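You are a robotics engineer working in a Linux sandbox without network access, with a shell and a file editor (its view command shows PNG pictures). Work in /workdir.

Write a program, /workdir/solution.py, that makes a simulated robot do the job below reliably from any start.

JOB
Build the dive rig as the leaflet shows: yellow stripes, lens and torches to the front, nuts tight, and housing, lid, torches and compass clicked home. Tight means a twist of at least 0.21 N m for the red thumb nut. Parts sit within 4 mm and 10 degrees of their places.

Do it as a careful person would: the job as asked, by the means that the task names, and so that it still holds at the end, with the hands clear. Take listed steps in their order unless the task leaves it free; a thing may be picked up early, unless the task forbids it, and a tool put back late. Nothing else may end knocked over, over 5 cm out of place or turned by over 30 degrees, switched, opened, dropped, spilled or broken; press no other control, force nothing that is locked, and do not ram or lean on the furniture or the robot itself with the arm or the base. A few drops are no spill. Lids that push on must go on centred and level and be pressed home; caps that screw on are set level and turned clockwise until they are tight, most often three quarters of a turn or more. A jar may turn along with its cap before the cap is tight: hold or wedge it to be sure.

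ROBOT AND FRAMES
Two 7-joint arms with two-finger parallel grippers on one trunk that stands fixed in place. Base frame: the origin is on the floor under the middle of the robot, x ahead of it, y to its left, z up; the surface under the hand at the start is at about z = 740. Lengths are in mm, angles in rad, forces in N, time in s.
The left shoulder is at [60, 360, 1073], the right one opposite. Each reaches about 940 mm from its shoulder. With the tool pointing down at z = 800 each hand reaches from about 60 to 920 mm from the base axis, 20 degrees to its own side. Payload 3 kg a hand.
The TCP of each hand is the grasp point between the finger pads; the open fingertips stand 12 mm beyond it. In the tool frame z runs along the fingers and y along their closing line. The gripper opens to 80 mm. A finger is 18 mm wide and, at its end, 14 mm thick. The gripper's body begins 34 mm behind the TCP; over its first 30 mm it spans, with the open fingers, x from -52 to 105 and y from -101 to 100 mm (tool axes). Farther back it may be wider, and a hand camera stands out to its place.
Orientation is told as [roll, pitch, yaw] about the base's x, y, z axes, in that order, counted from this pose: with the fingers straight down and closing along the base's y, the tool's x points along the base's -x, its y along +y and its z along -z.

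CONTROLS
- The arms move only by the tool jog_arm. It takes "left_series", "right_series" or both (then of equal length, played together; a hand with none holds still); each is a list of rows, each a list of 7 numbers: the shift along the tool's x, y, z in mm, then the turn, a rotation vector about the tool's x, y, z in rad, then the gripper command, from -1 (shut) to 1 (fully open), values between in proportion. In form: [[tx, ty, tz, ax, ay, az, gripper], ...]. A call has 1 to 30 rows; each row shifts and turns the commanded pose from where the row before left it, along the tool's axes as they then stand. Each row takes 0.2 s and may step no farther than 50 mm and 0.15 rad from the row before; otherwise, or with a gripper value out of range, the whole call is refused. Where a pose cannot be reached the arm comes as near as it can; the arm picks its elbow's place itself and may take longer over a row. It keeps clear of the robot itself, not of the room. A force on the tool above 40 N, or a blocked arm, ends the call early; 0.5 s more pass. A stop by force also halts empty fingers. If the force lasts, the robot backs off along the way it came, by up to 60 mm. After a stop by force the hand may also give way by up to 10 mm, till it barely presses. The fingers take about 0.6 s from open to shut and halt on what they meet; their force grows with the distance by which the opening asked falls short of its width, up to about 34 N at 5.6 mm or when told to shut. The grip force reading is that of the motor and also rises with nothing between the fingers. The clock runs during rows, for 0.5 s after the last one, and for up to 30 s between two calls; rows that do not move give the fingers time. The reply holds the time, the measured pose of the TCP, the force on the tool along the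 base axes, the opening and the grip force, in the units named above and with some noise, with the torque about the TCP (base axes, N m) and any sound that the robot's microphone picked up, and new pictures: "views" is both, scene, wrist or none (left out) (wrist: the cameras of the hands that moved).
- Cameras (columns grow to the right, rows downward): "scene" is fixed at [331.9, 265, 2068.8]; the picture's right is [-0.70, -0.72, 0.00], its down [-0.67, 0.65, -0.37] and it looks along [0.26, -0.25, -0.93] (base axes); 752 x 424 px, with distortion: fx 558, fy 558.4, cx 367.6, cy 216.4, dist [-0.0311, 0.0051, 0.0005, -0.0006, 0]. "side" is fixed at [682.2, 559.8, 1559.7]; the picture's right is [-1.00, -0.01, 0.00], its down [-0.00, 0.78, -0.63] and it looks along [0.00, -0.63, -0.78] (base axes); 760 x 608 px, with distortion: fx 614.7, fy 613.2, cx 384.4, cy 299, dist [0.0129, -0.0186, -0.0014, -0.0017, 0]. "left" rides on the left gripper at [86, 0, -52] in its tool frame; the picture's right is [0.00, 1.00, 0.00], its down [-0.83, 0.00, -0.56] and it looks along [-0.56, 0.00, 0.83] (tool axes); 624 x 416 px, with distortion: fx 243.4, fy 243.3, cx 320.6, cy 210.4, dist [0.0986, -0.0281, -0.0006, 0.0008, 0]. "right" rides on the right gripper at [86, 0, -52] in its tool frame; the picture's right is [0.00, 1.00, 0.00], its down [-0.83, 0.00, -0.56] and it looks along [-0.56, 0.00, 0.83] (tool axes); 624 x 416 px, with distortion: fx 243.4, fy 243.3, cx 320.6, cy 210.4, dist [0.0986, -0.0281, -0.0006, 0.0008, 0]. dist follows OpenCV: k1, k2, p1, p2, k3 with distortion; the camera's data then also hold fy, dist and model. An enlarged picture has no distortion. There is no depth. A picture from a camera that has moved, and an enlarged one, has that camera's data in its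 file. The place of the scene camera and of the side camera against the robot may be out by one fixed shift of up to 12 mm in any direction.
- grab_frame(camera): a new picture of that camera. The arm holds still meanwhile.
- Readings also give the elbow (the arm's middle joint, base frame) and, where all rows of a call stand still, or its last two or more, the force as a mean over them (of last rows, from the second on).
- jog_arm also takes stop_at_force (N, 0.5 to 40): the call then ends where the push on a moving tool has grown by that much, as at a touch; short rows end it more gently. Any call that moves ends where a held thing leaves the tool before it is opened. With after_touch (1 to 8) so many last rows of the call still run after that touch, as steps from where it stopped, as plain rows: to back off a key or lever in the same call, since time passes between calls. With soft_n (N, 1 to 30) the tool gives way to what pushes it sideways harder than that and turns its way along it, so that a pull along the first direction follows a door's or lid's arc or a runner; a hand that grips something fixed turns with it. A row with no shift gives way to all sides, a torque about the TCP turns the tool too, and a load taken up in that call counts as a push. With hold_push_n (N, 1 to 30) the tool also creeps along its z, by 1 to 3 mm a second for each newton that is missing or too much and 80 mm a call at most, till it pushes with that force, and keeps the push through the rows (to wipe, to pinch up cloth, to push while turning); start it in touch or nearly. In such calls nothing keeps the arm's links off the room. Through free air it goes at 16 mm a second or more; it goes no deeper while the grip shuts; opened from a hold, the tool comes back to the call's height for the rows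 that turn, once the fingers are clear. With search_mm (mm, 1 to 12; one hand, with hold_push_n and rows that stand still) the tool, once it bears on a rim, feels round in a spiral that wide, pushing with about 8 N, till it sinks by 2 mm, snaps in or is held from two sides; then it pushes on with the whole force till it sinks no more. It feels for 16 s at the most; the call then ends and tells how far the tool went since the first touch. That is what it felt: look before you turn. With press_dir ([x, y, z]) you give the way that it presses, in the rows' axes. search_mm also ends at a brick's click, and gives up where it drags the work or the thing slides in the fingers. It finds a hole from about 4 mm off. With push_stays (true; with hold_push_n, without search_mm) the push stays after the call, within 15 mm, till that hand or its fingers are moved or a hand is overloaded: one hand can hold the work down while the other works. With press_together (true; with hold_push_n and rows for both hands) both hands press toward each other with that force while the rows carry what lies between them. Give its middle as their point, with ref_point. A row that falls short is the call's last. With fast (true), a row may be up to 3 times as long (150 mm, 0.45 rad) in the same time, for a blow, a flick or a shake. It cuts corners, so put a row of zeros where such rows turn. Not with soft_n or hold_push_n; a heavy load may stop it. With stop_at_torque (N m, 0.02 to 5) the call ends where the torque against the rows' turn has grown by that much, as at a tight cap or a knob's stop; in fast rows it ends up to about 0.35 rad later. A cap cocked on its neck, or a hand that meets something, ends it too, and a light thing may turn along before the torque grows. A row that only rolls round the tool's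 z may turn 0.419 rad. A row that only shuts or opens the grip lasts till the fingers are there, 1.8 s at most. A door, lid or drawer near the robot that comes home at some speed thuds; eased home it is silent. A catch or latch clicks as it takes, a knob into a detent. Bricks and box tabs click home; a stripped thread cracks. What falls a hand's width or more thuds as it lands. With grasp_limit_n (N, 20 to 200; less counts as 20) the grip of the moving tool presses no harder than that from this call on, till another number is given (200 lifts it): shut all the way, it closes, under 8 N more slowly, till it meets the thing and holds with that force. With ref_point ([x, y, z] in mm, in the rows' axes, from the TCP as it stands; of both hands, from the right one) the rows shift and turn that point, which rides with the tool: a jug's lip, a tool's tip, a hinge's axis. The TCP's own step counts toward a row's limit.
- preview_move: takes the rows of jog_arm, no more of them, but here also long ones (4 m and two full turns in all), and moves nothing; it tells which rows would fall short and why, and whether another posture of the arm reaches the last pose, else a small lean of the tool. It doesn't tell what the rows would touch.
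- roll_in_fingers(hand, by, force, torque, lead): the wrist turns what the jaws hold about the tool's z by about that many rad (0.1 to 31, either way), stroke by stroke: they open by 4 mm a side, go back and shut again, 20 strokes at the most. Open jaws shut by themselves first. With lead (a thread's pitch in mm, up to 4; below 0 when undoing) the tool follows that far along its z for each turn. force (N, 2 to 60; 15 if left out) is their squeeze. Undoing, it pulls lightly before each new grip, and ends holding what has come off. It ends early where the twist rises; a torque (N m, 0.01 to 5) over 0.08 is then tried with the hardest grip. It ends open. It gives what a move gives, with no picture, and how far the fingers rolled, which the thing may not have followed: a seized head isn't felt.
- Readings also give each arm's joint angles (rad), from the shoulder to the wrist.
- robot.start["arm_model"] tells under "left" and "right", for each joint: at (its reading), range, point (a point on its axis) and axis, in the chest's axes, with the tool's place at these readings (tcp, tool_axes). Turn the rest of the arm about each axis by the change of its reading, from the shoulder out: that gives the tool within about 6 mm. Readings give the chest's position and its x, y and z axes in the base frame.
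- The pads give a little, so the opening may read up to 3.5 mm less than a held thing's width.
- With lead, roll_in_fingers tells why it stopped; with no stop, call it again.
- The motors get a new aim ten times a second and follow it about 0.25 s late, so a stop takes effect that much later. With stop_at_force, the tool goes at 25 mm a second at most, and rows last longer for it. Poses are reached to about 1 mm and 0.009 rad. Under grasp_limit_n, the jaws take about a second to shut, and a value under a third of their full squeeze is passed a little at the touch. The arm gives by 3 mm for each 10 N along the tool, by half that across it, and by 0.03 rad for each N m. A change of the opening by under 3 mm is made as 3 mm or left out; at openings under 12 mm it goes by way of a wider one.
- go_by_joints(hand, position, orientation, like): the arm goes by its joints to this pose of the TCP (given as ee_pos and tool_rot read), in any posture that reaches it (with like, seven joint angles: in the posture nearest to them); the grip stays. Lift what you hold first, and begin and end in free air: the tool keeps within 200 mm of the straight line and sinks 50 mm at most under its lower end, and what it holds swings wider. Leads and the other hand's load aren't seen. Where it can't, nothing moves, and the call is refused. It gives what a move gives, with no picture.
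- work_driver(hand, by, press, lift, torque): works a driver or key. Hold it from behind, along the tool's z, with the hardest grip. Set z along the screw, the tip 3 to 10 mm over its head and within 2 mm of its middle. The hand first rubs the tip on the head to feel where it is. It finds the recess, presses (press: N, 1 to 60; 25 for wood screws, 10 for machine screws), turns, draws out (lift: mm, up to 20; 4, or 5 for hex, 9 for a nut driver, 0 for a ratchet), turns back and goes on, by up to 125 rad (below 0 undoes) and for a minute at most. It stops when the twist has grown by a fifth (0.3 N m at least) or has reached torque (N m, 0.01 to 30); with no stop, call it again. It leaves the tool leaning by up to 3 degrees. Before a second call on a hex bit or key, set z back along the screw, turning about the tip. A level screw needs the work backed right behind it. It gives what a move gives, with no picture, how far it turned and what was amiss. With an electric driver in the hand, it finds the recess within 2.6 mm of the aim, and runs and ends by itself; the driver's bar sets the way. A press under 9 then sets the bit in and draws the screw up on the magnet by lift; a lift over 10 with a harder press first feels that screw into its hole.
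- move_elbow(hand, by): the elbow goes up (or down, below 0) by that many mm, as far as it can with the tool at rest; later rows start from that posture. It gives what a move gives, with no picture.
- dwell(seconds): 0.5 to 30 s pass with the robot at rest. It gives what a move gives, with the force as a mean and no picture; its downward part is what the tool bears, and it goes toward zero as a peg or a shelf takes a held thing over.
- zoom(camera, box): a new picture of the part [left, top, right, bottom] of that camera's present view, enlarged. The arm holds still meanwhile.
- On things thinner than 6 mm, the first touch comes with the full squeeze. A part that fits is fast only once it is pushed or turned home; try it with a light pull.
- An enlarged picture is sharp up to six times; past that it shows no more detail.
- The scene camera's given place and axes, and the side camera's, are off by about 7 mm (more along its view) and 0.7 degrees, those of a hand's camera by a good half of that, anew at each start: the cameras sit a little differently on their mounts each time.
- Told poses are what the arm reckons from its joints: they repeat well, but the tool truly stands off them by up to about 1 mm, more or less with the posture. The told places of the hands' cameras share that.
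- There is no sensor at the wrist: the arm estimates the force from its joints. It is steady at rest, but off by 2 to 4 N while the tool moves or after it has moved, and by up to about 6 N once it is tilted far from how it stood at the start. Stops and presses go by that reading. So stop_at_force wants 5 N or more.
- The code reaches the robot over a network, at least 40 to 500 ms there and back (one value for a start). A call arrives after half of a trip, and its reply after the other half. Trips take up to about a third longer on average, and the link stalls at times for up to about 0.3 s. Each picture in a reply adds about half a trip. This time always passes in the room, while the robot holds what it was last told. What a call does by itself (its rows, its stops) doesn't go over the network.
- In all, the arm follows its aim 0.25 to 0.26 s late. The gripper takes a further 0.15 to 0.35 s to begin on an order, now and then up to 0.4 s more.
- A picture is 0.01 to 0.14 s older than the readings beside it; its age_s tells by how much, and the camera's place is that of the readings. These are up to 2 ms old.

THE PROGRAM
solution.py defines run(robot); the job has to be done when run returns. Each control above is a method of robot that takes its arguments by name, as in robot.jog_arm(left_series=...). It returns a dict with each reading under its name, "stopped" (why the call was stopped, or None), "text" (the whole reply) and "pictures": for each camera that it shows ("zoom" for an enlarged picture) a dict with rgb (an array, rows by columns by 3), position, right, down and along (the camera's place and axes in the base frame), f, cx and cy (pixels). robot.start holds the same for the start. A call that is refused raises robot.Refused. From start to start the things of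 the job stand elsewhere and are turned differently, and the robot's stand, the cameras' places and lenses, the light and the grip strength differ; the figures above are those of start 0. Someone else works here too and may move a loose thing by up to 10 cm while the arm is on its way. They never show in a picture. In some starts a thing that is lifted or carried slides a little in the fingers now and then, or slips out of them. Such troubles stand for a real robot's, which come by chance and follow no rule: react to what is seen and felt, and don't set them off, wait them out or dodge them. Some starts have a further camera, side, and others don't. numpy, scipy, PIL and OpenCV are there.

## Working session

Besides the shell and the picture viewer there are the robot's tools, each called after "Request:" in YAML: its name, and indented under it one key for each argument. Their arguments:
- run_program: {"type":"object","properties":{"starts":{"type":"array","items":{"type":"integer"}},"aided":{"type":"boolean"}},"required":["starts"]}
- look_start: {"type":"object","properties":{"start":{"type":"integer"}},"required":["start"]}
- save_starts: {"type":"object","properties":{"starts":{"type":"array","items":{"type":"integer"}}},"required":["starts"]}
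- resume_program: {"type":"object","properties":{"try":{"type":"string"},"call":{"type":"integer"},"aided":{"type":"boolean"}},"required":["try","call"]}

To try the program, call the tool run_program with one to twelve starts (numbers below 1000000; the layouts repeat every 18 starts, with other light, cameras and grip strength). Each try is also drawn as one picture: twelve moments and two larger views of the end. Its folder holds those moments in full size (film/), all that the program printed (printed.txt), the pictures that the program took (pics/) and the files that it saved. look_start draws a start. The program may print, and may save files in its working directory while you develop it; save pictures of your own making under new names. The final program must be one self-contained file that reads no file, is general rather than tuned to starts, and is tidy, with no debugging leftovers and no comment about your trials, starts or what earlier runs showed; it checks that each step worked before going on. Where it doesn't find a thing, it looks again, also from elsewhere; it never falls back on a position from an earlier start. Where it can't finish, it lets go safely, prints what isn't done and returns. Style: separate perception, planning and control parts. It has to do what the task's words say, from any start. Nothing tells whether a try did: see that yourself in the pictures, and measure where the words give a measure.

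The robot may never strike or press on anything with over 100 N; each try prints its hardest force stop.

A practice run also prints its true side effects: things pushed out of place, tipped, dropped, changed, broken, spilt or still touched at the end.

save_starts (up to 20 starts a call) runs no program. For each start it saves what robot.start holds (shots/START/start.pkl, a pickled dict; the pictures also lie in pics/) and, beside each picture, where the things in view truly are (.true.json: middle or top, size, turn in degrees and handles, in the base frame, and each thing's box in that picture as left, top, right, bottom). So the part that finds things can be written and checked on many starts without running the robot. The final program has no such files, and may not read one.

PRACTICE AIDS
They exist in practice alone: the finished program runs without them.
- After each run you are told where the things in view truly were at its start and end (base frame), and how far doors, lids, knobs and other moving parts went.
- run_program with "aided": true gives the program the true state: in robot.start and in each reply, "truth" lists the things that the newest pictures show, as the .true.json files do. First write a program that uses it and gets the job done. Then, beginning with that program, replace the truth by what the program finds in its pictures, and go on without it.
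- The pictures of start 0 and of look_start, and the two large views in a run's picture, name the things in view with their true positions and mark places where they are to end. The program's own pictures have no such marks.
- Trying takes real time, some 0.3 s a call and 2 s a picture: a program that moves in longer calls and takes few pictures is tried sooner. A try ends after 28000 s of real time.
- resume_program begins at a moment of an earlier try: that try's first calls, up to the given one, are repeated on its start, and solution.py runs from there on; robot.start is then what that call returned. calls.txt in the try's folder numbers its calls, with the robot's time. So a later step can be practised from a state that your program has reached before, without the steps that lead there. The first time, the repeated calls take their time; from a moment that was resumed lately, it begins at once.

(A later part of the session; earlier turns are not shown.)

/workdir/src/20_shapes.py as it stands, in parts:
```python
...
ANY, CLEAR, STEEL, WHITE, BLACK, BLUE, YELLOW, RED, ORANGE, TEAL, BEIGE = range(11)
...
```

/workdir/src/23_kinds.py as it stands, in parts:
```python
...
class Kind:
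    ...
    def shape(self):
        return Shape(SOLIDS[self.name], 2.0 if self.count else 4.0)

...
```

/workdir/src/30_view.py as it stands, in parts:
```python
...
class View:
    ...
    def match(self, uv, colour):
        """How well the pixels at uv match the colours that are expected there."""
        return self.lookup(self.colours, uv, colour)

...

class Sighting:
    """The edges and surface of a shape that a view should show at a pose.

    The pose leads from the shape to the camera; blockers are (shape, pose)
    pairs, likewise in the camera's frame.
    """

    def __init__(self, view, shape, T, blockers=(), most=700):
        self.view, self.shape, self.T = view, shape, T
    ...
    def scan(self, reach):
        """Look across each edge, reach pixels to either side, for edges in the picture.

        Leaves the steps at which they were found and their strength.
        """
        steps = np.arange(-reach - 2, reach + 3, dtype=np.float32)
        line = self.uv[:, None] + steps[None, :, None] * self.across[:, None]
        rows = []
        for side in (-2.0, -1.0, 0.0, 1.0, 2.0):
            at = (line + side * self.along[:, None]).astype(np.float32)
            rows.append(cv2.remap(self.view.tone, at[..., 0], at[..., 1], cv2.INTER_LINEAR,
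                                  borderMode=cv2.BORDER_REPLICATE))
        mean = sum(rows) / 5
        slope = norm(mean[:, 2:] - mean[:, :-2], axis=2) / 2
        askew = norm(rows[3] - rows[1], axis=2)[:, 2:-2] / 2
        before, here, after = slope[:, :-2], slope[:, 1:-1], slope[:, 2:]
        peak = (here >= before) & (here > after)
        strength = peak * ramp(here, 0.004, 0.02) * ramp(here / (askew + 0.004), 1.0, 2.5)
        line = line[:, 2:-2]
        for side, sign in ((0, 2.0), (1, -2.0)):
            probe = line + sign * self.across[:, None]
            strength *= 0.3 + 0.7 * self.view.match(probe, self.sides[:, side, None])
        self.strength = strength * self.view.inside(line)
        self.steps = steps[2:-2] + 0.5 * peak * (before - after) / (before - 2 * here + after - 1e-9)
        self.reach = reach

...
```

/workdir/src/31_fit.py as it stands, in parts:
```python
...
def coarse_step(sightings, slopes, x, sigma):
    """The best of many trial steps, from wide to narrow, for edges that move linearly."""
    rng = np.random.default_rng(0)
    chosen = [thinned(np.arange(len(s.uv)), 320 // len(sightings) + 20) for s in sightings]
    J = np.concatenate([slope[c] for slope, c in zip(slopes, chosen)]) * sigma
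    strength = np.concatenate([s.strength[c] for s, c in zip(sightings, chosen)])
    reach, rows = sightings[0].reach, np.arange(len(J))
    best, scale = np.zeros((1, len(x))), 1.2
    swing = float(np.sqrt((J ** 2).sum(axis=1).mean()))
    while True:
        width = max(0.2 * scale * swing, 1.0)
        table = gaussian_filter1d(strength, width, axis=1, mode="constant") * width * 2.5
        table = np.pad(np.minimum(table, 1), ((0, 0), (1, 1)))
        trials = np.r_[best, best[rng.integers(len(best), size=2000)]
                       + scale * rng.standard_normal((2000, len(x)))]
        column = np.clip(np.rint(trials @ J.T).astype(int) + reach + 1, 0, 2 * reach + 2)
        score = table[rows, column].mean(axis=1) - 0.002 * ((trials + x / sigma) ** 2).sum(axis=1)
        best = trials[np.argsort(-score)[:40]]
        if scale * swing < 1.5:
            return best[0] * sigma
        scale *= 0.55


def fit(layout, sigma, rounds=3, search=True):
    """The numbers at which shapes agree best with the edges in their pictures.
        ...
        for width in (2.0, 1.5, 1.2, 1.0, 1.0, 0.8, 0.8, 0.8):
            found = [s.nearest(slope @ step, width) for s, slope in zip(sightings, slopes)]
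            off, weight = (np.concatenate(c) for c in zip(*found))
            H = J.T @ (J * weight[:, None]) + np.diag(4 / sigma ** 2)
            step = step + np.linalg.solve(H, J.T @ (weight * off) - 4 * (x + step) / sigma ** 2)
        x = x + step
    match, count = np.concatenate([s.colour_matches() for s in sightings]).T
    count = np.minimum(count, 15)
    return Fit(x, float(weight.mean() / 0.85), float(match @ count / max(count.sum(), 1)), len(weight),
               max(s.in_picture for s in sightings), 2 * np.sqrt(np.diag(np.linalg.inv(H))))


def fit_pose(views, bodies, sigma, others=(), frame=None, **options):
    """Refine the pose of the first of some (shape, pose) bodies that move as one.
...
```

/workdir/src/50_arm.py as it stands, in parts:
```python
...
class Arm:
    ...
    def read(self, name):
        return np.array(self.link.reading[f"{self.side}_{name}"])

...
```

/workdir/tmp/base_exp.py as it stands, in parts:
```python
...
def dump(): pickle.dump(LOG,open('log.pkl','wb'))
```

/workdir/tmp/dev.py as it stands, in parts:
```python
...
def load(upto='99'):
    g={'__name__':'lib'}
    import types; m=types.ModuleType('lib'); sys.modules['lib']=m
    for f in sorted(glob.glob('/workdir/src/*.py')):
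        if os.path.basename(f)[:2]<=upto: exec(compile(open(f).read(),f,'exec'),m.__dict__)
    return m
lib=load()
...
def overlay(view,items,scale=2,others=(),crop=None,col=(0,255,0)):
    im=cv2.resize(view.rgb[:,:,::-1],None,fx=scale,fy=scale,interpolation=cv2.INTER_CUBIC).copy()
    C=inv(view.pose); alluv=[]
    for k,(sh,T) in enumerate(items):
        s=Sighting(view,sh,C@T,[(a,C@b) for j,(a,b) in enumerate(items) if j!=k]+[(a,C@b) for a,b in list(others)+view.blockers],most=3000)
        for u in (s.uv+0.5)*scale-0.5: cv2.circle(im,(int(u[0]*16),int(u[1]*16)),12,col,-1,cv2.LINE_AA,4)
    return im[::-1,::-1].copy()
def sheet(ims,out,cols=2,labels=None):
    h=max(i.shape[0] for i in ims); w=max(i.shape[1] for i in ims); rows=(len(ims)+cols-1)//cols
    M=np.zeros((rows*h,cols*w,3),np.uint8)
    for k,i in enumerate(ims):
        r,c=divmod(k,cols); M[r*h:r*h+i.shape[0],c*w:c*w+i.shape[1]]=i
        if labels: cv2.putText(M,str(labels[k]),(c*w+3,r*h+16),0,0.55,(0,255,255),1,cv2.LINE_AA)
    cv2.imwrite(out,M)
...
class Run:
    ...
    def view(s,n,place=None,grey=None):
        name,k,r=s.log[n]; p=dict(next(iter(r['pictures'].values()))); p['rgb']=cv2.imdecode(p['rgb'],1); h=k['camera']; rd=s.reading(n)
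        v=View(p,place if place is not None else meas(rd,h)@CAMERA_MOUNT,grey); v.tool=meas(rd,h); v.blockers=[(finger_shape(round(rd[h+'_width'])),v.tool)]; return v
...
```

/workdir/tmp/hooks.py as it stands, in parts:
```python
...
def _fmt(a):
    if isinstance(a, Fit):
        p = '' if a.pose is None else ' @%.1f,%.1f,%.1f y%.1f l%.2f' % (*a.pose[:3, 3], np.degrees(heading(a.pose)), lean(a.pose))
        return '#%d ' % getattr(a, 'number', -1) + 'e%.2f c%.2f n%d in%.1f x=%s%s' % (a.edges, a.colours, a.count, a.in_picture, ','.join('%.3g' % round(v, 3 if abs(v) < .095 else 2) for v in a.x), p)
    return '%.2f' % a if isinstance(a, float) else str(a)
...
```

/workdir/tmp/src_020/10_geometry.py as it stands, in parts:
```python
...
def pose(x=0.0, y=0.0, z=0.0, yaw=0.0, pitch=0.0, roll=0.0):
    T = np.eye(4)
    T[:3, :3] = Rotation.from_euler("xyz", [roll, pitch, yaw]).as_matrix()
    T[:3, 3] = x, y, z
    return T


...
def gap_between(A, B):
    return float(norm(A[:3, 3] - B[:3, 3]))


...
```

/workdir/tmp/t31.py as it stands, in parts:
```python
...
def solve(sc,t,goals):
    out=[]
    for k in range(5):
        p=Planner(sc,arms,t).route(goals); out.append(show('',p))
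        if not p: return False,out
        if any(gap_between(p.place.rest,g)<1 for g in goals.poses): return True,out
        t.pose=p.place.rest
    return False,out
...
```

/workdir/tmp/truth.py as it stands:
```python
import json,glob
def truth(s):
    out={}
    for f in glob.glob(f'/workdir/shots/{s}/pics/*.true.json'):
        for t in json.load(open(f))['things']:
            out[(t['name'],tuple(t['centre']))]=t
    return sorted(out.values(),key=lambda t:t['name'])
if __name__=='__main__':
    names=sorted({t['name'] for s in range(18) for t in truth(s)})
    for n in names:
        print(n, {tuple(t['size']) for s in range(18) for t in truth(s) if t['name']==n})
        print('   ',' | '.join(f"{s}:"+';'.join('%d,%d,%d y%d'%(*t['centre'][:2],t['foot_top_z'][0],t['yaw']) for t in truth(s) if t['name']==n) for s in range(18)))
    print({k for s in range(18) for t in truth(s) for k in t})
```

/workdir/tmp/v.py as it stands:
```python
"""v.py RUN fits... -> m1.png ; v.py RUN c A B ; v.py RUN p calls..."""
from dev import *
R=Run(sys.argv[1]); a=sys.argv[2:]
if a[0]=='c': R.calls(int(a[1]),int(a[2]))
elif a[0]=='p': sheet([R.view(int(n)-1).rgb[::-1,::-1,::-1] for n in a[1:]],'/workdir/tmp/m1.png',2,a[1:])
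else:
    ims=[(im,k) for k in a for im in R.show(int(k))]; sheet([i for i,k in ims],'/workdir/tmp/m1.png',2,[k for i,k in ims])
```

View /workdir/tmp/m1.png

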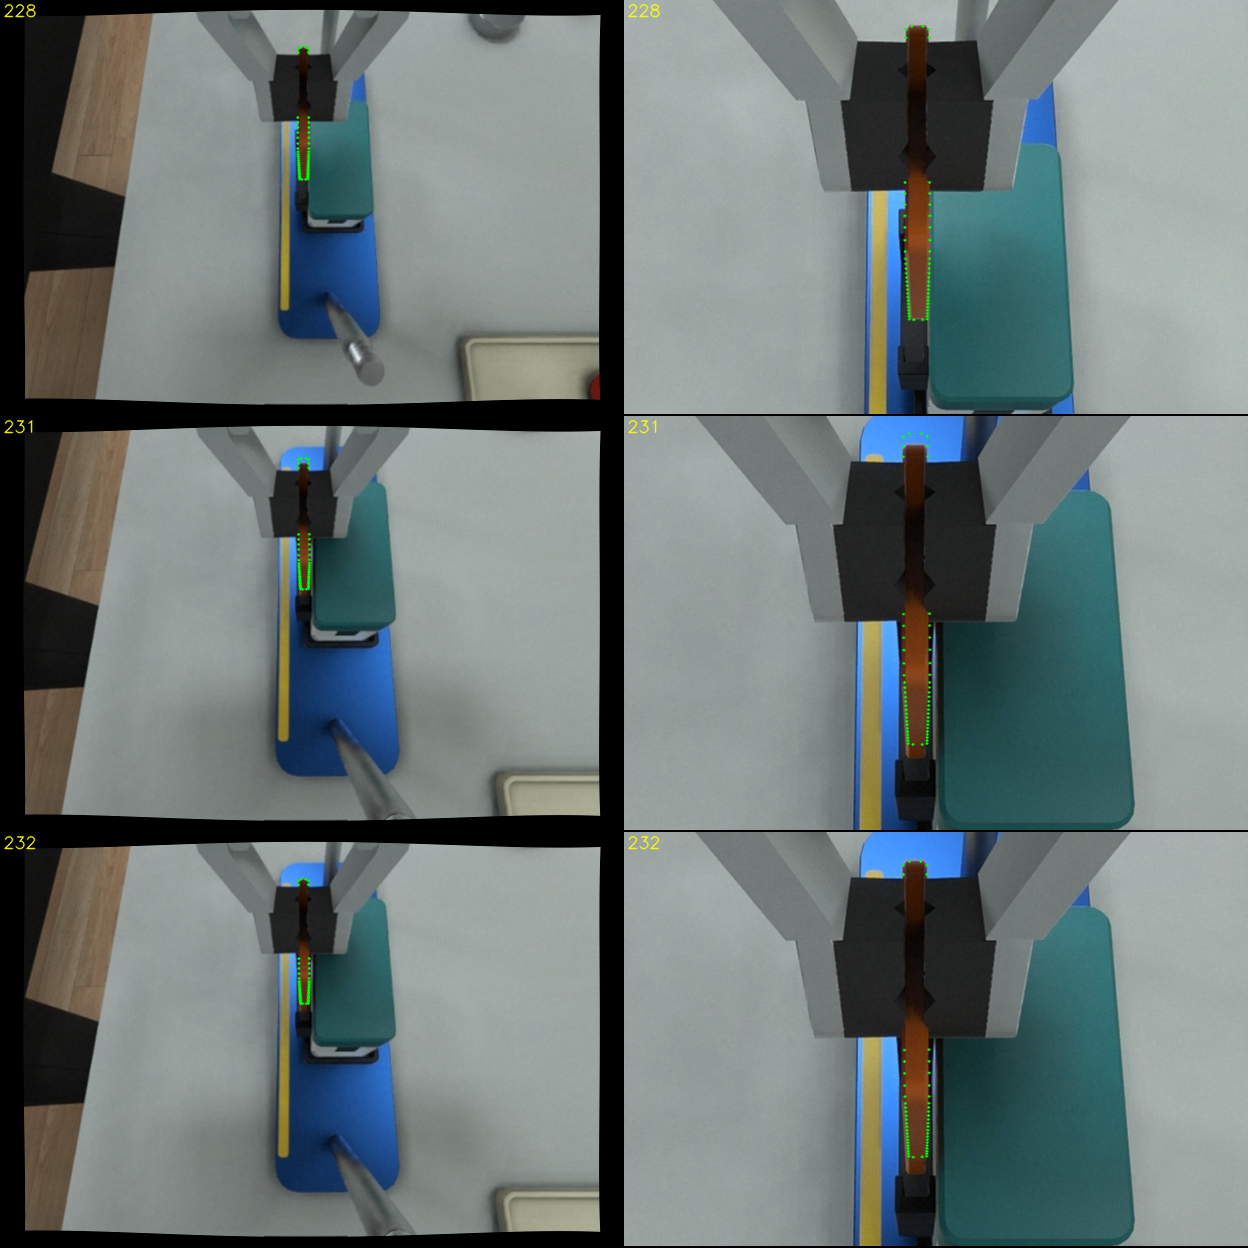

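```bash
cd /workdir/tmp; cat ../src/32_find.py ../src/32z_tumble.py; for r in ../runs/02[0-4]_*; do echo $r $(grep "held filter" $r/trace.txt | sed 's/.*#/#/; s/ n[0-9]* in[0-9.]*//; s/ @.*//' | awk '{split($4,a,/[=,]/); printf "%s:%s%s(%s,%s,%s) ", $1,$2,$3,a[2],a[4],a[6]}'); done | cut -c1-230
```

```text
# ----------------------------------------------------------------------------
# Perception: finding things
# ----------------------------------------------------------------------------

class Template:
    """The coloured surface of a shape in one resting pose, for trying many places at once."""

    def __init__(self, shape, rest, key):
        points, normals = apply(rest, shape.surface), shape.normal @ rest[:3, :3].T
        upper = normals[:, 2] > -0.3
        colours = [c for c in np.unique(shape.colour[upper]) if c not in (ANY, CLEAR, STEEL)]
        groups = [thinned(np.flatnonzero(upper & (shape.colour == c)), 90 if c == key else 30)
                  for c in colours]
        chosen = np.concatenate(groups)
        self.points, self.normals, self.colour = points[chosen], normals[chosen], shape.colour[chosen]
        self.groups = (self.colour[:, None] == np.array(colours)).astype(float)
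        self.say = np.where(np.array(colours) == key, 2.0, 1.0)
        self.anchors = self.points[self.colour == key]
        self.radius = norm(self.points[:, :2], axis=1).max()

    @staticmethod
    def turned(points, yaw):
        c, s = np.cos(yaw)[:, None], np.sin(yaw)[:, None]
        x, y, z = points[..., 0], points[..., 1], points[..., 2]
        return np.stack([c * x - s * y, s * x + c * y, z + 0 * c], axis=-1)

    def spread(self, points, places, z):
        return self.turned(points, places[:, 2]) + (places * [1, 1, 0] + z * UP)[:, None]

    def scores(self, view, places, z):
        """How well the picture's colours agree with each (x, y, yaw)."""
        points = self.spread(self.points, places, z)
        toward = unit(view.pose[:3, 3] - points)
        seen = np.maximum((self.turned(self.normals, places[:, 2]) * toward).sum(axis=-1), 0)
        uv = view.project(points)
        match = np.where(view.inside(uv, 0), view.match(uv, self.colour), 0.5)
        shown = seen @ self.groups
        say = self.say * np.minimum(shown / self.groups.sum(axis=0) * 6, 1)
        return ((seen * match) @ self.groups / (shown + 1e-9) * say).sum(axis=1) / (say.sum(axis=1) + 1e-9)

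    def best_place(self, view, pixels, z, yaws):
        """The place, with a yaw in the given range, that best explains a patch of key colour."""
        rng = np.random.default_rng(0)
        anchors = self.anchors[rng.integers(len(self.anchors), size=900)]
        yaw = rng.uniform(*yaws, size=len(anchors))
        spots = view.on_plane(pixels[rng.integers(len(pixels), size=len(yaw))], z + anchors[:, 2])
        places = np.c_[(spots - self.turned(anchors[:, None], yaw)[:, 0])[:, :2], yaw]
        for step in np.geomspace(self.radius / 5, 0.8, 6):
            places = places[np.argsort(-self.scores(view, places, z))[:20]]
            spread = step * np.array([1, 1, min(1.5 / self.radius, np.ptp(yaws))])
            places = np.r_[places, np.repeat(places, 12, axis=0) + spread * rng.standard_normal((240, 3))]
        scores = self.scores(view, places, z)
        return places[scores.argmax()], scores.max()


class TrayTemplate(Template):
    """A tray is known by being beige just inside its rim and not just outside."""

    def __init__(self, shape):
        super().__init__(shape, pose(), BEIGE)
        rings = [along_ring(outline(shape.high[:2] - 20, 20 + gap)[0], 20)[0] for gap in (-12, -4, 4, 12)]
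        self.inner, self.outer = (np.c_[np.r_[a, b], np.full(len(a) + len(b), 6.0)]
                                  for a, b in (rings[:2], rings[2:]))

    def scores(self, view, places, z):
        shares = []
        for ring in (self.inner, self.outer):
            uv = view.project(self.spread(ring, places, z))
            shares.append(np.where(view.inside(uv, 0), view.match(uv, BEIGE), 0.3).mean(axis=1))
        return shares[0] - 0.7 * shares[1]


class OutlineTemplate(Template):
    """A thing of the table's colour is known by its even top, which ends at its outline."""

    def __init__(self, shape, rest, key):
        super().__init__(shape, rest, key)
        points, side = along_ring(outline(shape.high[:2] - 5, 5)[0], 4)
        out = outline((0, 0), 1)[1][side]
        self.rings = [np.c_[points + gap * out, np.full(len(points), shape.high[2])] for gap in (-3.5, 1.5)]

    def scores(self, view, places, z):
        inner, outer = (view.lookup(view.tone, view.project(self.spread(ring, places, z))).mean(axis=-1)
                        for ring in self.rings)
        top = np.median(inner, axis=1, keepdims=True)
        agree = ramp(np.abs(inner - top), 0.05, 0.01) * ramp(np.abs(outer - top), -0.04, 0.06)
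        return super().scores(view, places, z) * (0.2 + 0.8 * agree.mean(axis=1))


def patches(view, colour, taken, least):
    """The pixels of each patch of a colour that is not yet accounted for."""
    mask = ((view.colours[..., colour] > 0.5) & ~taken).astype(np.uint8)
    joined = cv2.morphologyEx(mask, cv2.MORPH_CLOSE, np.ones((5, 5), np.uint8))
    count, labels, stats, _ = cv2.connectedComponentsWithStats(joined)
    for label in range(1, count):
        if stats[label, cv2.CC_STAT_AREA] >= least:
            yield np.argwhere((labels == label) & (mask > 0))[:, ::-1].astype(float)


def ring_centres(view, radii, z, taken, most=4):
    """The likeliest middles of concentric circles that lie level at height z."""
    corners = view.on_plane(view.size * np.array([[0, 0], [0, 1], [1, 0], [1, 1]]), z)[:, :2]
    low = np.maximum(corners.min(axis=0), view.pose[:2, 3] - 400)
    high = np.minimum(corners.max(axis=0), view.pose[:2, 3] + 500)
    grid = np.stack(np.meshgrid(*map(np.arange, low, high), [z], indexing="ij"), axis=-1)[:, :, 0]
    uv = view.project(grid).astype(np.float32)
    level = cv2.remap(view.tone.mean(axis=2), uv[..., 0], uv[..., 1], cv2.INTER_LINEAR)
    free = cv2.remap((~taken).astype(np.float32), uv[..., 0], uv[..., 1], cv2.INTER_NEAREST)
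    gx, gy = np.gradient(cv2.GaussianBlur(level, (0, 0), 0.8))
    ways = (gx + 1j * gy) ** 2 / (gx ** 2 + gy ** 2 + 0.006 ** 2) * free * view.inside(uv)
    reach = int(max(radii)) + 3
    offset = np.add.outer(np.arange(-reach, reach + 1), 1j * np.arange(-reach, reach + 1))
    kernel = sum(np.exp(-0.5 * (np.abs(offset) - r) ** 2) / r ** 0.5 for r in radii)
    kernel = kernel / kernel.sum() * np.exp(2j * np.angle(offset))
    votes = cv2.filter2D(ways.real, -1, kernel.real) + cv2.filter2D(ways.imag, -1, kernel.imag)
    for _ in range(most):
        i, j = np.unravel_index(votes.argmax(), votes.shape)
        if votes[i, j] < 0.2:
            return
        yield grid[i, j]
        votes[max(i - 15, 0):i + 15, max(j - 15, 0):j + 15] = 0


class Tumbler:
    """Tries many poses of a thing, with any side up, against some pictures."""
    SIDES = Rotation.from_euler("xy", pi / 2 * np.array([[0, 0], [1, 0], [2, 0], [3, 0], [0, 1], [0, 3]]))

    def __init__(self, kind, views, others):
        shape, self.kind, self.views, self.others = kind.shape, kind, views, others
        self.rng, self.centre = np.random.default_rng(0), shape.surface.mean(axis=0)
        colours, counts = np.unique(shape.colour, return_counts=True)
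        chosen = np.concatenate([self.some(shape.colour == c, 20 + 160 * n // counts.sum())
                                 for c, n in zip(colours, counts)])
        self.points, self.normals = shape.surface[chosen] - self.centre, shape.normal[chosen]
        self.colour = shape.colour[chosen]
        self.groups = (self.colour[:, None] == colours).astype(float)
        self.say = np.where(np.isin(colours, (ANY, CLEAR, STEEL)), 0.3, 1) * counts ** 0.3
        creases = self.some(shape.crease, 140)
        self.edge, self.sides = shape.edge[creases] - self.centre, (shape.left[creases], shape.right[creases])
        self.maps = [self.unexplained(view, colours, others) for view in views]

    def some(self, mask, most):
        return self.rng.permutation(np.flatnonzero(mask))[:most]

    @staticmethod
    def unexplained(view, colours, others):
        """The picture's colours, made neutral where known things show the same or may hide them."""
        out, known = view.colours.copy(), view.covered(others, margin=0)
        for colour in colours:
            layer = out[..., colour]
            layer[known] = np.maximum(layer[known], 0.3)
            layer[view.covered(others, colour)] = 0.4
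        return out

    def scores(self, turns, middles):
        """How well colours and edges agree with each of these poses."""
        R, match, shown, edges = turns.as_matrix(), 0.0, 1e-9, 0.0
        for view, colours in zip(self.views, self.maps):
            C = inv(view.pose)
            toward = unit(np.einsum("nij,ni->nj", R, view.pose[:3, 3] - middles))

            def pixels(points):
                return view.pixels(points @ (C[:3, :3] @ R).swapaxes(1, 2) + apply(C, middles)[:, None])

            uv, seen = pixels(self.points), np.maximum(toward @ self.normals.T, 0)
            found = np.where(view.inside(uv, 0), view.lookup(colours, uv, self.colour), 0.3)
            match, shown = match + (seen * found) @ self.groups, shown + seen @ self.groups
            seen = np.maximum(*(toward @ side.T for side in self.sides)) > 0
            edges = edges + (seen * view.lookup(view.edginess, pixels(self.edge))).sum(axis=1) / seen.sum(axis=1)
        say = self.say * np.minimum(shown / self.groups.sum(axis=0) / len(self.views) * 6, 1)
        return (match / shown * say).sum(axis=1) / say.sum(axis=1) * (0.5 + 0.5 * edges / len(self.views))

    def throws(self, pixel, colour, top, count):
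        """Random ways to lie, lower than top, that show a colour round a pixel of the first picture."""
        rng, view = self.rng, self.views[0]
        side, yaw = rng.integers(6, size=count), rng.uniform(0, 2 * pi, count)
        wobble = rng.normal(0, 0.25, (count, 3)) * rng.random((count, 1)) ** 2
        turns = Rotation.from_rotvec(yaw[:, None] * UP) * Rotation.from_rotvec(wobble) * self.SIDES[side]
        R = turns.as_matrix()
        height = TABLE - (R[:, 2] @ self.edge.T).min(axis=1) + (top - TABLE) * rng.random(count) ** 2
        toward = unit(view.pose[:3, 3] - view.on_plane(pixel[None], TABLE)[0]) @ R
        seen = (np.maximum(toward @ self.normals.T, 0) + 1e-3) * (self.colour == colour)
        patch = np.einsum("nij,nj->ni", R, seen @ self.points / seen.sum(axis=1, keepdims=True))
        middles = view.on_plane(np.tile(pixel, (count, 1)), height + patch[:, 2]) - patch
        middles[:, :2] += rng.normal(0, self.kind.shape.radius / 4, (count, 2)) * rng.random((count, 1))
        return turns, middles, 2 * side + (yaw > pi)

    def best_poses(self, pixel, colour, top):
        """The best pose for each side that may be up and each half turn, as (score, pose), best first."""
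        turns, middles, niche = self.throws(pixel, colour, top, 3000)
        scores, shape = self.scores(turns, middles), self.kind.shape
        best = np.array([np.argsort(-scores * (niche == k))[:4] for k in range(12)])
        for step in np.geomspace(shape.radius / 3, 1.0, 8 + int(shape.radius / 8)):
            parents = np.tile(best, 16).ravel()
            noise = self.rng.normal(0, step, (12, 64, 6)) * self.rng.random((12, 64, 6)) ** 2
            noise[:, :4] = 0
            noise = noise.reshape(-1, 6)
            turns = turns[parents] * Rotation.from_rotvec(noise[:, 3:] / shape.levers)
            middles = middles[parents] + turns.apply(noise[:, :3])
            lowest = (turns.as_matrix()[:, 2] @ self.edge.T).min(axis=1)
            middles[:, 2] = np.clip(middles[:, 2] + lowest, TABLE, top) - lowest
            scores = self.scores(turns, middles)
            best = np.argsort(-scores.reshape(12, 64), axis=1)[:, :4] + 64 * np.arange(12)[:, None]
        return [(scores[k], twist(np.r_[middles[k], turns[int(k)].as_rotvec()]) @ pose(*-self.centre))
                for k in sorted(best[:, 0], key=lambda k: -scores[k])]

    def best_fit(self, guesses):
        """The best fit to the pictures' edges from any of these poses, or None."""
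        shape = self.kind.shape
        sigma = np.r_[[max(1.5, shape.radius / 50)] * 3, 2 / shape.levers * [1, 1, self.kind.turns > 0]]
        fits = [fit_pose(self.views, [(shape, T)], sigma, self.others, T @ pose(*self.centre)) for T in guesses]
        return max((result for result in fits if apply(result.pose, shape.edge)[:, 2].min() > TABLE - 6),
                   key=lambda result: result.evidence, default=None)

    def best_lie(self, suspect, rounds=0):
        """The best fit to a suspect with any side up, or None. Each round tries it turned a little."""
        guesses = self.best_poses(suspect.pixel, suspect.colour, suspect.top)[:6]
        result = self.best_fit(T for score, T in guesses if score > 0.5)
        axes = np.diag(np.minimum(10 / self.kind.shape.levers, 0.3))
        turns = [pose(*self.centre) @ twist(np.r_[0, 0, 0, turn]) @ pose(*-self.centre) for turn in np.r_[axes, -axes]]
        for extra in [[]] + [turns] * rounds:
            if result and result.score > 0.22:
                result = self.best_fit(result.pose @ turn for turn in [pose(), *extra])
        return result


../runs/020_start1 #217:e0.87c1.00(0.71,-0.068,0.007) #220:e0.83c0.98(0.14,-0.1,-0.001)
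../runs/020_start10 #159:e0.93c0.98(0.96,0.064,0.007) #162:e0.93c0.98(0.13,0.006,-0.006)
../runs/020_start11 #195:e0.78c1.00(0.63,-0.18,0.007) #198:e0.76c0.98(-0.11,0.024,0)
../runs/020_start12
../runs/020_start13
../runs/020_start15 #193:e0.80c1.00(-0.1,0.4,-0.002) #196:e0.75c1.00(-0.36,0.05,0.004)
../runs/020_start5 #243:e0.74c0.97(-1.39,0.37,-0.02) #251:e0.75c0.94(-0.47,1.74,-0.006) #254:e0.78c0.96(-0.28,0.33,-0.005)
../runs/020_start9 #249:e0.75c0.83(-0.14,-0.031,0.002) #252:e0.71c0.83(0.34,-0.066,-0.008)
../runs/021_start1
../runs/022_start1
../runs/023_start20 #203:e0.77c1.00(0.6,-0.28,0.005) #206:e0.77c1.00(0.17,-0.041,-0.004)
../runs/023_start21 #400:e0.79c0.99(0.28,-0.24,0.003) #403:e0.81c0.99(0.1,-0.007,-0.003)
../runs/023_start23 #231:e0.90c0.99(1.2,-0.28,0.007) #234:e0.89c0.96(0.32,-0.53,-0.003)
../runs/023_start24 #213:e0.93c0.99(0.7,2.37,0.016) #216:e0.92c0.99(-0.008,0.23,-0.008)
../runs/023_start25 #175:e0.82c0.91(-0.35,0.54,0.019) #178:e0.84c0.88(-0.094,0.044,0.003)
../runs/023_start28 #195:e0.96c0.98(0.22,0.11,0.001) #198:e0.95c0.98(0.047,0.049,-0.004)
../runs/023_start30 #253:e0.90c1.00(1.04,-0.68,0.008) #256:e0.88c1.00(0.22,-0.13,-0.003)
../runs/023_start31 #357:e0.96c1.00(0.44,0.13,-0.004) #360:e0.97c0.98(0.1,0.27,-0.011)
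../runs/024_start22 #197:e0.92c0.98(0.54,0.049,-0) #200:e0.91c0.98(-0.12,0.13,-0.002)
../runs/024_start26 #174:e0.93c0.99(0.94,-0.32,0.01) #177:e0.94c0.99(0.068,-0.1,-0.001)
../runs/024_start27 #384:e0.80c0.98(0.53,-0.26,-0.011) #387:e0.83c0.98(0.44,0.04,-0.011)
../runs/024_start29 #213:e0.89c0.99(0.6,-0.31,-0.005) #216:e0.87c0.96(0.055,-0.71,0.004)
../runs/024_start32 #236:e0.92c0.99(0.84,-0.21,0.006) #239:e0.93c0.99(0.012,0.1,-0.005)
../runs/024_start33 #210:e0.93c1.00(0.62,0.018,0.005) #213:e0.90c1.00(-0.023,-0.01,-0.001)
../runs/024_start49 #199:e0.91c0.97(0.89,0.029,0.003) #202:e0.82c0.94(0.46,-2.29,0.019)
../runs/024_start67 #228:e0.80c0.89(0.48,-0.37,-0.004) #232:e0.75c0.86(-5.34,3.49,-0.066) #236:e0.78c0.77(-0.39,0.21,-0.003)
```

```bash
cd /workdir/tmp; cat > t40.py <<'E'
from dev import *
import inspect,re
np.set_printoptions(precision=3,suppress=True,linewidth=200)
R=Run('024_start67')
src=open('/workdir/src/31_fit.py').read(); srcv=open('/workdir/src/30_view.py').read()
def variant(lev,outside):
    s=src
    if lev:
        s=s.replace("    best, scale = np.zeros((1, len(x))), 1.2\n","    best, scale = np.zeros((1, len(x))), 1.2\n    say = np.einsum('ij,ji->i', J, np.linalg.solve(J.T @ J + 4*np.eye(len(x)), J.T))**%s\n    say/=say.sum()\n"%lev).replace("table[rows, column].mean(axis=1)","table[rows, column] @ say")
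    exec(s,lib.__dict__)
    v=srcv[srcv.index('class Sighting'):]
    if outside:
        v=v.replace("self.sides[:, side, None])\n","self.sides[:, side, None])\n            strength *= 1 - 0.7 * (self.rim & (self.sides[:, 1 - side] == ORANGE))[:, None] * self.view.match(line + 2 * sign * self.across[:, None], ORANGE)\n")
    exec(v,lib.__dict__)
ims=[];labs=[]
for lev,outside in ((0,0),(0,1),(0.5,0),(0.5,1),(1,0),(1,1)):
    variant(lev,outside)
    for k in (228,231,232):
        f=R.fit(k); r=lib.fit_pose(f['views'],f['bodies'],f['sigma'],f['others'],f['frame'])
        print(lev,outside,k,'e%.2f c%.2f'%(r.edges,r.colours),r.x,r.spread)
        if k==232: ims.append(overlay(f['views'][1],[(f['bodies'][0][0],r.pose)],1,f['others'])[:,180:400]); labs.append((lev,outside))
sheet(ims,'m1.png',6,labs)
E
python t40.py
```

```text
0 0 228 e0.82 c0.87 [ 0.279  0.007 -0.353 -0.001 -0.001  0.001] [1.049 0.102 0.421 0.004 0.027 0.005]
0 0 231 e0.65 c0.81 [-2.377 -0.099 -0.339  0.006 -0.032 -0.003] [1.123 0.12  1.237 0.004 0.03  0.006]
0 0 232 e0.75 c0.82 [-5.618 -0.132  2.797  0.005 -0.021 -0.005] [2.2   0.119 0.576 0.004 0.058 0.005]
0 1 228 e0.82 c0.87 [ 0.279  0.007 -0.353 -0.001 -0.001  0.001] [1.049 0.102 0.421 0.004 0.027 0.005]
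0 1 231 e0.60 c0.81 [-2.436 -0.152 -0.369  0.004 -0.035 -0.002] [1.138 0.13  1.275 0.004 0.031 0.006]
0 1 232 e0.73 c0.83 [-5.751 -0.144  3.012  0.005 -0.029 -0.005] [2.183 0.115 0.725 0.004 0.063 0.005]
0.5 0 228 e0.82 c0.87 [ 0.279  0.007 -0.353 -0.001 -0.001  0.001] [1.049 0.102 0.421 0.004 0.027 0.005]
0.5 0 231 e0.70 c0.82 [ 0.218 -0.043  0.022 -0.001 -0.007 -0.001] [1.037 0.111 0.411 0.004 0.027 0.006]
0.5 0 232 e0.75 c0.82 [-5.619 -0.132  2.796  0.005 -0.021 -0.005] [2.2   0.119 0.576 0.004 0.058 0.005]
0.5 1 228 e0.82 c0.87 [ 0.279  0.007 -0.353 -0.001 -0.001  0.001] [1.049 0.102 0.421 0.004 0.027 0.005]
0.5 1 231 e0.70 c0.82 [ 0.218 -0.043  0.022 -0.001 -0.007 -0.001] [1.037 0.111 0.411 0.004 0.027 0.006]
0.5 1 232 e0.72 c0.84 [ 1.165 -0.073  0.062 -0.002 -0.031 -0.001] [1.951 0.114 0.437 0.004 0.05  0.005]
1 0 228 e0.82 c0.87 [ 0.279  0.007 -0.353 -0.001 -0.001  0.001] [1.049 0.102 0.421 0.004 0.027 0.005]
1 0 231 e0.70 c0.82 [ 0.218 -0.043  0.022 -0.001 -0.007 -0.001] [1.037 0.111 0.41  0.004 0.027 0.006]
1 0 232 e0.72 c0.84 [ 1.159 -0.071  0.064 -0.002 -0.031 -0.001] [1.95  0.114 0.436 0.004 0.05  0.005]
1 1 228 e0.82 c0.87 [ 0.279  0.007 -0.353 -0.001 -0.001  0.001] [1.049 0.102 0.421 0.004 0.027 0.005]
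1 1 231 e0.70 c0.82 [ 0.218 -0.043  0.022 -0.001 -0.007 -0.001] [1.037 0.111 0.41  0.004 0.027 0.006]
1 1 232 e0.72 c0.84 [ 1.165 -0.073  0.062 -0.002 -0.031 -0.001] [1.951 0.114 0.437 0.004 0.05  0.005]
```

View /workdir/tmp/m1.png

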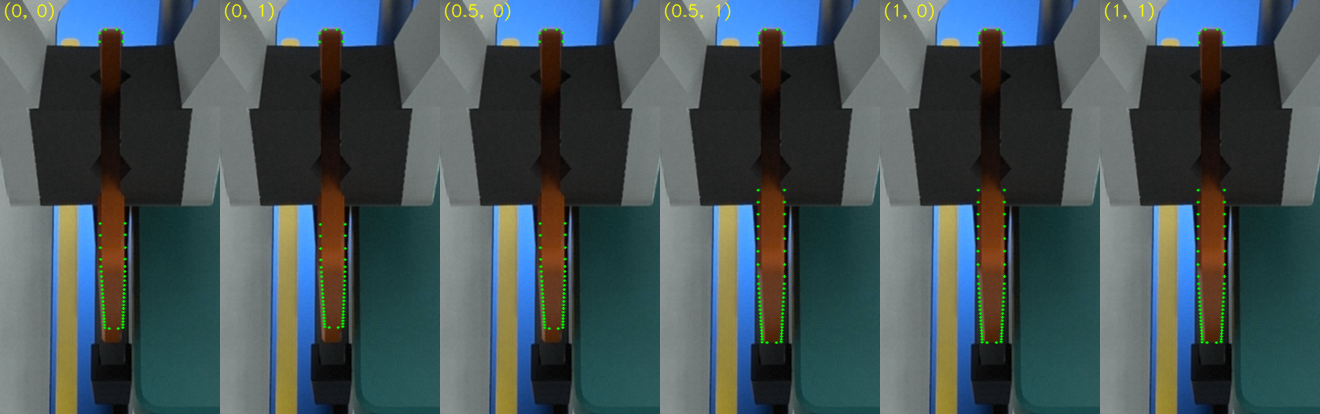

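```bash
cd /workdir/tmp; cat > t41.py <<'E'
from dev import *
import re,sys,time
np.set_printoptions(precision=2,suppress=True,linewidth=200)
src=open('/workdir/src/31_fit.py').read()
def variant(lev):
    s=src
    if lev:
        s=s.replace("    best, scale = np.zeros((1, len(x))), 1.2\n","    best, scale = np.zeros((1, len(x))), 1.2\n    say = leverage(J)\n").replace("table[rows, column].mean(axis=1)","table[rows, column] @ say")
        s=s.replace("float(weight.mean() / 0.85)","float(weight @ leverage(J * sigma) / 0.85)")
        s+="\ndef leverage(J):\n    say = np.einsum('ij,ji->i', J, np.linalg.solve(J.T @ J + 4*np.eye(J.shape[1]), J.T))**%s+1e-9\n    return say/say.sum()\n"%lev
    g=dict(lib.__dict__); exec(s,g); return g['fit_pose']
V=[variant(l) for l in (0,0.6,1)]
out=[]
for name in sys.argv[2:]:
    R=Run(name)
    for line in open(R.dir+'/trace.txt'):
        m=re.match(r'\[\d+\] (held|seated|rig|found|confirm|carrier) ?([a-z]*) #(\d+)',line)
        if not m or m[2]=='tray' or (m[1] in('confirm','rig') and int(m[3])%3): continue
        f=R.fit(int(m[3])); rs=[v(f['views'],f['bodies'],f['sigma'],f['others'],f['frame']) for v in V]
        sh=f['bodies'][0][0]
        out.append((name,m[1],m[2],int(m[3]),[(r.edges,r.colours,r.count,gap_between(r.pose@pose(*sh.middle),rs[0].pose@pose(*sh.middle)),gap_between(r.pose@pose(*sh.middle),f['bodies'][0][1]@pose(*sh.middle))) for r in rs]))
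pickle.dump(out,open(sys.argv[1],'wb'))
E
export OMP_NUM_THREADS=1 OPENBLAS_NUM_THREADS=1
(timeout 560 python t41.py lev1.pkl 024_start67 024_start22 024_start49 023_start21 &  timeout 560 python t41.py lev2.pkl 024_start27 024_start32 023_start24 020_start5 ; wait)
python - <<'E'
import pickle,numpy as np,collections
np.set_printoptions(precision=2,suppress=True,linewidth=200)
O=pickle.load(open('lev1.pkl','rb'))+pickle.load(open('lev2.pkl','rb'))
G=collections.defaultdict(list)
for n,a,k,i,r in O: G[a,k].append(r)
for key in sorted(G):
    A=np.array(G[key]); print(key,len(A),'e mean',A[:,:,0].mean(0),'score min',(A[:,:,0]*A[:,:,1]).min(0),'>1mm',(A[:,1:,3]>1).sum(0))
for n,a,k,i,r in O:
    r=np.array(r)
    if r[1:,3].max()>1: print(n,a,k,i,'e',r[:,0],'c',r[:,1],'d',r[1:,3],'from prior',r[:,4])
E
```

```text
('carrier', 'bar') 70 e mean [0.72 0.71 0.7 ] score min [0.5  0.49 0.48] >1mm [0 0]
('carrier', 'housing') 49 e mean [0.76 0.75 0.75] score min [0.32 0.31 0.34] >1mm [0 0]
('confirm', 'bar') 8 e mean [0.75 0.72 0.73] score min [0.44 0.43 0.66] >1mm [1 1]
('confirm', 'base') 8 e mean [0.7  0.69 0.68] score min [0.44 0.45 0.45] >1mm [0 0]
('confirm', 'camera') 9 e mean [0.78 0.78 0.79] score min [0.56 0.56 0.56] >1mm [0 0]
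('confirm', 'compass') 10 e mean [0.62 0.62 0.65] score min [0.03 0.03 0.13] >1mm [0 1]
('confirm', 'filter') 6 e mean [0.75 0.74 0.74] score min [0.68 0.65 0.62] >1mm [0 0]
('confirm', 'float') 20 e mean [0.85 0.84 0.83] score min [0.3  0.27 0.24] >1mm [0 0]
('confirm', 'grip') 33 e mean [0.85 0.82 0.8 ] score min [0.69 0.65 0.55] >1mm [0 0]
('confirm', 'housing') 7 e mean [0.59 0.6  0.59] score min [0.2  0.21 0.2 ] >1mm [1 1]
('confirm', 'lid') 14 e mean [0.72 0.71 0.71] score min [0.6 0.6 0.6] >1mm [0 0]
('confirm', 'nut') 16 e mean [0.82 0.82 0.82] score min [0.7  0.69 0.69] >1mm [0 0]
('confirm', 'torch') 18 e mean [0.65 0.66 0.67] score min [0.32 0.31 0.3 ] >1mm [0 0]
('confirm', 'weight') 23 e mean [0.8 0.8 0.8] score min [0.57 0.56 0.56] >1mm [0 0]
('found', 'bar') 8 e mean [0.77 0.75 0.74] score min [0.42 0.35 0.32] >1mm [0 1]
('found', 'base') 8 e mean [0.69 0.71 0.71] score min [0.42 0.43 0.43] >1mm [0 0]
('found', 'camera') 8 e mean [0.8  0.81 0.82] score min [0.67 0.68 0.69] >1mm [0 0]
('found', 'compass') 7 e mean [0.75 0.73 0.71] score min [0.49 0.46 0.41] >1mm [0 0]
('found', 'filter') 8 e mean [0.69 0.67 0.65] score min [0.6  0.58 0.56] >1mm [0 0]
('found', 'float') 16 e mean [0.87 0.87 0.87] score min [0.82 0.83 0.83] >1mm [0 0]
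('found', 'grip') 16 e mean [0.91 0.9  0.89] score min [0.87 0.87 0.86] >1mm [0 0]
('found', 'housing') 8 e mean [0.74 0.72 0.7 ] score min [0.69 0.66 0.65] >1mm [0 0]
('found', 'lid') 8 e mean [0.78 0.79 0.79] score min [0.67 0.68 0.69] >1mm [0 0]
('found', 'nut') 16 e mean [0.87 0.87 0.87] score min [0.81 0.81 0.81] >1mm [0 0]
('found', 'torch') 16 e mean [0.67 0.69 0.72] score min [0.59 0.61 0.63] >1mm [0 0]
('found', 'weight') 16 e mean [0.89 0.89 0.89] score min [0.76 0.76 0.76] >1mm [0 0]
('held', 'bar') 14 e mean [0.7  0.69 0.68] score min [0.52 0.51 0.5 ] >1mm [0 0]
('held', 'base') 8 e mean [0.7  0.69 0.68] score min [0.54 0.53 0.52] >1mm [0 0]
('held', 'camera') 16 e mean [0.72 0.76 0.79] score min [0.39 0.42 0.43] >1mm [0 0]
('held', 'compass') 14 e mean [0.8  0.81 0.82] score min [0.61 0.62 0.62] >1mm [0 0]
('held', 'filter') 18 e mean [0.84 0.83 0.83] score min [0.58 0.57 0.52] >1mm [1 1]
('held', 'float') 28 e mean [0.86 0.87 0.87] score min [0.83 0.82 0.82] >1mm [0 0]
('held', 'grip') 33 e mean [0.81 0.81 0.81] score min [0.75 0.74 0.74] >1mm [0 0]
('held', 'housing') 19 e mean [0.6  0.61 0.61] score min [0.29 0.3  0.3 ] >1mm [0 0]
('held', 'lid') 16 e mean [0.77 0.79 0.8 ] score min [0.63 0.62 0.61] >1mm [0 0]
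('held', 'nut') 28 e mean [0.81 0.82 0.83] score min [0.76 0.78 0.78] >1mm [0 0]
('held', 'torch') 29 e mean [0.75 0.76 0.77] score min [0.55 0.57 0.57] >1mm [0 0]
('held', 'weight') 28 e mean [0.8  0.82 0.82] score min [0.66 0.68 0.68] >1mm [0 0]
('rig', '') 82 e mean [0.68 0.68 0.68] score min [0.05 0.04 0.04] >1mm [0 2]
('seated', 'bar') 7 e mean [0.75 0.72 0.7 ] score min [0.59 0.56 0.53] >1mm [0 0]
('seated', 'camera') 8 e mean [0.79 0.82 0.82] score min [0.75 0.78 0.77] >1mm [0 0]
('seated', 'compass') 14 e mean [0.75 0.8  0.82] score min [0.6  0.66 0.67] >1mm [0 0]
('seated', 'filter') 8 e mean [0.87 0.84 0.84] score min [0.67 0.6  0.62] >1mm [1 0]
('seated', 'float') 29 e mean [0.88 0.9  0.91] score min [0.81 0.82 0.83] >1mm [0 0]
('seated', 'grip') 14 e mean [0.78 0.77 0.78] score min [0.73 0.7  0.7 ] >1mm [0 0]
('seated', 'housing') 8 e mean [0.65 0.65 0.65] score min [0.45 0.45 0.45] >1mm [0 0]
('seated', 'lid') 8 e mean [0.79 0.84 0.86] score min [0.72 0.76 0.78] >1mm [0 0]
('seated', 'nut') 14 e mean [0.76 0.79 0.79] score min [0.62 0.62 0.62] >1mm [0 0]
('seated', 'torch') 28 e mean [0.71 0.76 0.79] score min [0.64 0.67 0.68] >1mm [0 0]
('seated', 'weight') 14 e mean [0.74 0.76 0.77] score min [0.63 0.63 0.62] >1mm [0 0]
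024_start67 held filter 232 e [0.75 0.75 0.77] c [0.82 0.84 0.84] d [7.13 7.13] from prior [6.64 0.49 0.49]
024_start67 seated filter 239 e [0.72 0.68 0.67] c [0.93 0.89 0.93] d [1.58 0.27] from prior [1.49 1.32 1.69]
024_start22 found bar 16 e [0.65 0.53 0.48] c [0.65 0.65 0.66] d [0.09 6.21] from prior [1.69 1.63 5.15]
024_start22 confirm bar 240 e [0.63 0.54 0.75] c [0.71 0.81 0.89] d [ 9.04 18.04] from prior [ 3.89 10.84 19.53]
024_start49 rig  342 e [0.66 0.64 0.36] c [0.79 0.79 0.6 ] d [0.   1.48] from prior [5.76 5.75 4.42]
023_start21 confirm housing 291 e [0.39 0.46 0.43] c [0.51 0.47 0.47] d [5.37 3.12] from prior [ 7.04 11.58 10.15]
023_start21 rig  504 e [0.16 0.15 0.13] c [0.28 0.28 0.29] d [0.18 1.75] from prior [1.66 1.82 3.14]
023_start24 confirm compass 294 e [0.07 0.07 0.27] c [0.5  0.5  0.48] d [ 0.16 13.42] from prior [ 2.2   2.24 11.33]
```

```bash
cd /workdir; grep -n "bar" runs/024_start22/trace.txt | cut -c1-200 | head -24; cd tmp; python v.py 024_start22 16 240
```

```text
7:[26] found bar #16 e0.65 c0.66 n531 in0.9 x=-0.93,-1.04,0.44,0.12,0.005,-0.004 @606.0,-402.4,751.8 y-1.1 l0.34
205:[260] ===== 8_bar t=519.9 cpu 103
206:[260] plan bar False 11.20 0.00 w 35.80
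208:[265] confirm bar #240 e0.65 c0.81 n567 in0.9 x=10.6,1.45,-2.71,-0.12,0.009,-0.004 @616.4,-402.3,749.1 y-1.2 l0.22
210:[265] take bar right [ 616.58 -405.25  762.05   -0.02    0.22    0.01] 43 [ -0.4 -26.6]
211:[265] plan bar True 8.60 0.00 w 35.80
213:[268] confirm bar #248 e0.78 c0.91 n577 in1.0 x=8.54,-0.93,1.09,0.032,-0.006,0.001 @625.1,-403.1,749.9 y-1.3 l0.25
215:[268] take bar right [ 626.22 -406.73  763.79    0.02    0.25    0.32] 43 [ -0.2 -18.6]
216:[268] plan bar True 8.70 0.00 w 35.80
218:[271] confirm bar #253 e0.77 c0.92 n578 in1.0 x=0.43,0.17,-0.48,0.001,-0,-0 @625.5,-402.8,749.5 y-1.3 l0.25
220:[271] take bar right [ 626.65 -406.45  763.37    0.02    0.25    0.32] 43 [  0.3 -18.1]
221:[274] confirm bar #257 e0.74 c0.87 n547 in0.6 x=0.32,0.24,0.73,0.034,0.003,-0.001 @625.8,-402.2,750.4 y-1.2 l0.29
224:[286] held bar #261 e0.71 c0.93 n1115 in0.5 x=0.36,0.03,-0.22,0.004,0.003,-0.001 @419.2,3.4,890.0 y-90.4 l0.00
226:[289] held bar #262 e0.71 c0.92 n1115 in0.5 x=-0.047,0.011,0.027,0,0.002,0 @419.2,2.8,876.8 y-90.4 l0.00
230:[296] seated bar #263 e0.77 c0.97 n1152 in0.8 x=-0.51,0.43,0.047,0.011,-0.003,-0.002 @419.9,3.8,848.1 y-90.4 l0.01
310:[495] carrier bar #291 e0.75 c0.86 n1262 in1.0 x=-0.082,-0.007,0.017,0 @416.0,3.0,848.0 y-92.5 l0.00
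314:[498] carrier bar #294 e0.74 c0.84 n863 in0.9 x=-0.074,-0.057,0.07,-0 @416.1,3.2,848.2 y-92.5 l0.00
332:[518] carrier bar #303 e0.76 c0.82 n888 in1.0 x=-0.08,0.032,-0.036,-0 @416.0,3.2,847.7 y-92.4 l0.00
336:[521] carrier bar #306 e0.74 c0.79 n693 in0.9 x=-0.13,0.013,0.012,-0 @416.0,3.1,848.1 y-92.4 l0.00
351:[540] carrier bar #314 e0.76 c0.78 n816 in1.0 x=-0.033,-0.016,0.049,0 @416.1,3.4,847.8 y-92.5 l0.00
355:[543] carrier bar #317 e0.75 c0.75 n675 in0.9 x=-0.057,-0.031,0.068,0 @416.2,3.6,848.0 y-92.5 l0.00
370:[562] carrier bar #325 e0.67 c0.83 n1064 in0.7 x=-0.091,-0.038,0.057,-0 @415.8,3.9,847.5 y-92.3 l0.00
374:[565] carrier bar #328 e0.73 c0.87 n980 in0.6 x=-0.032,0.063,0.015,0.001 @415.9,3.3,848.0 y-92.4 l0.00
390:[585] carrier bar #335 e0.75 c0.76 n986 in0.6 x=0.071,-0.003,0.11,-0 @414.6,4.6,848.6 y-93.4 l0.00
```

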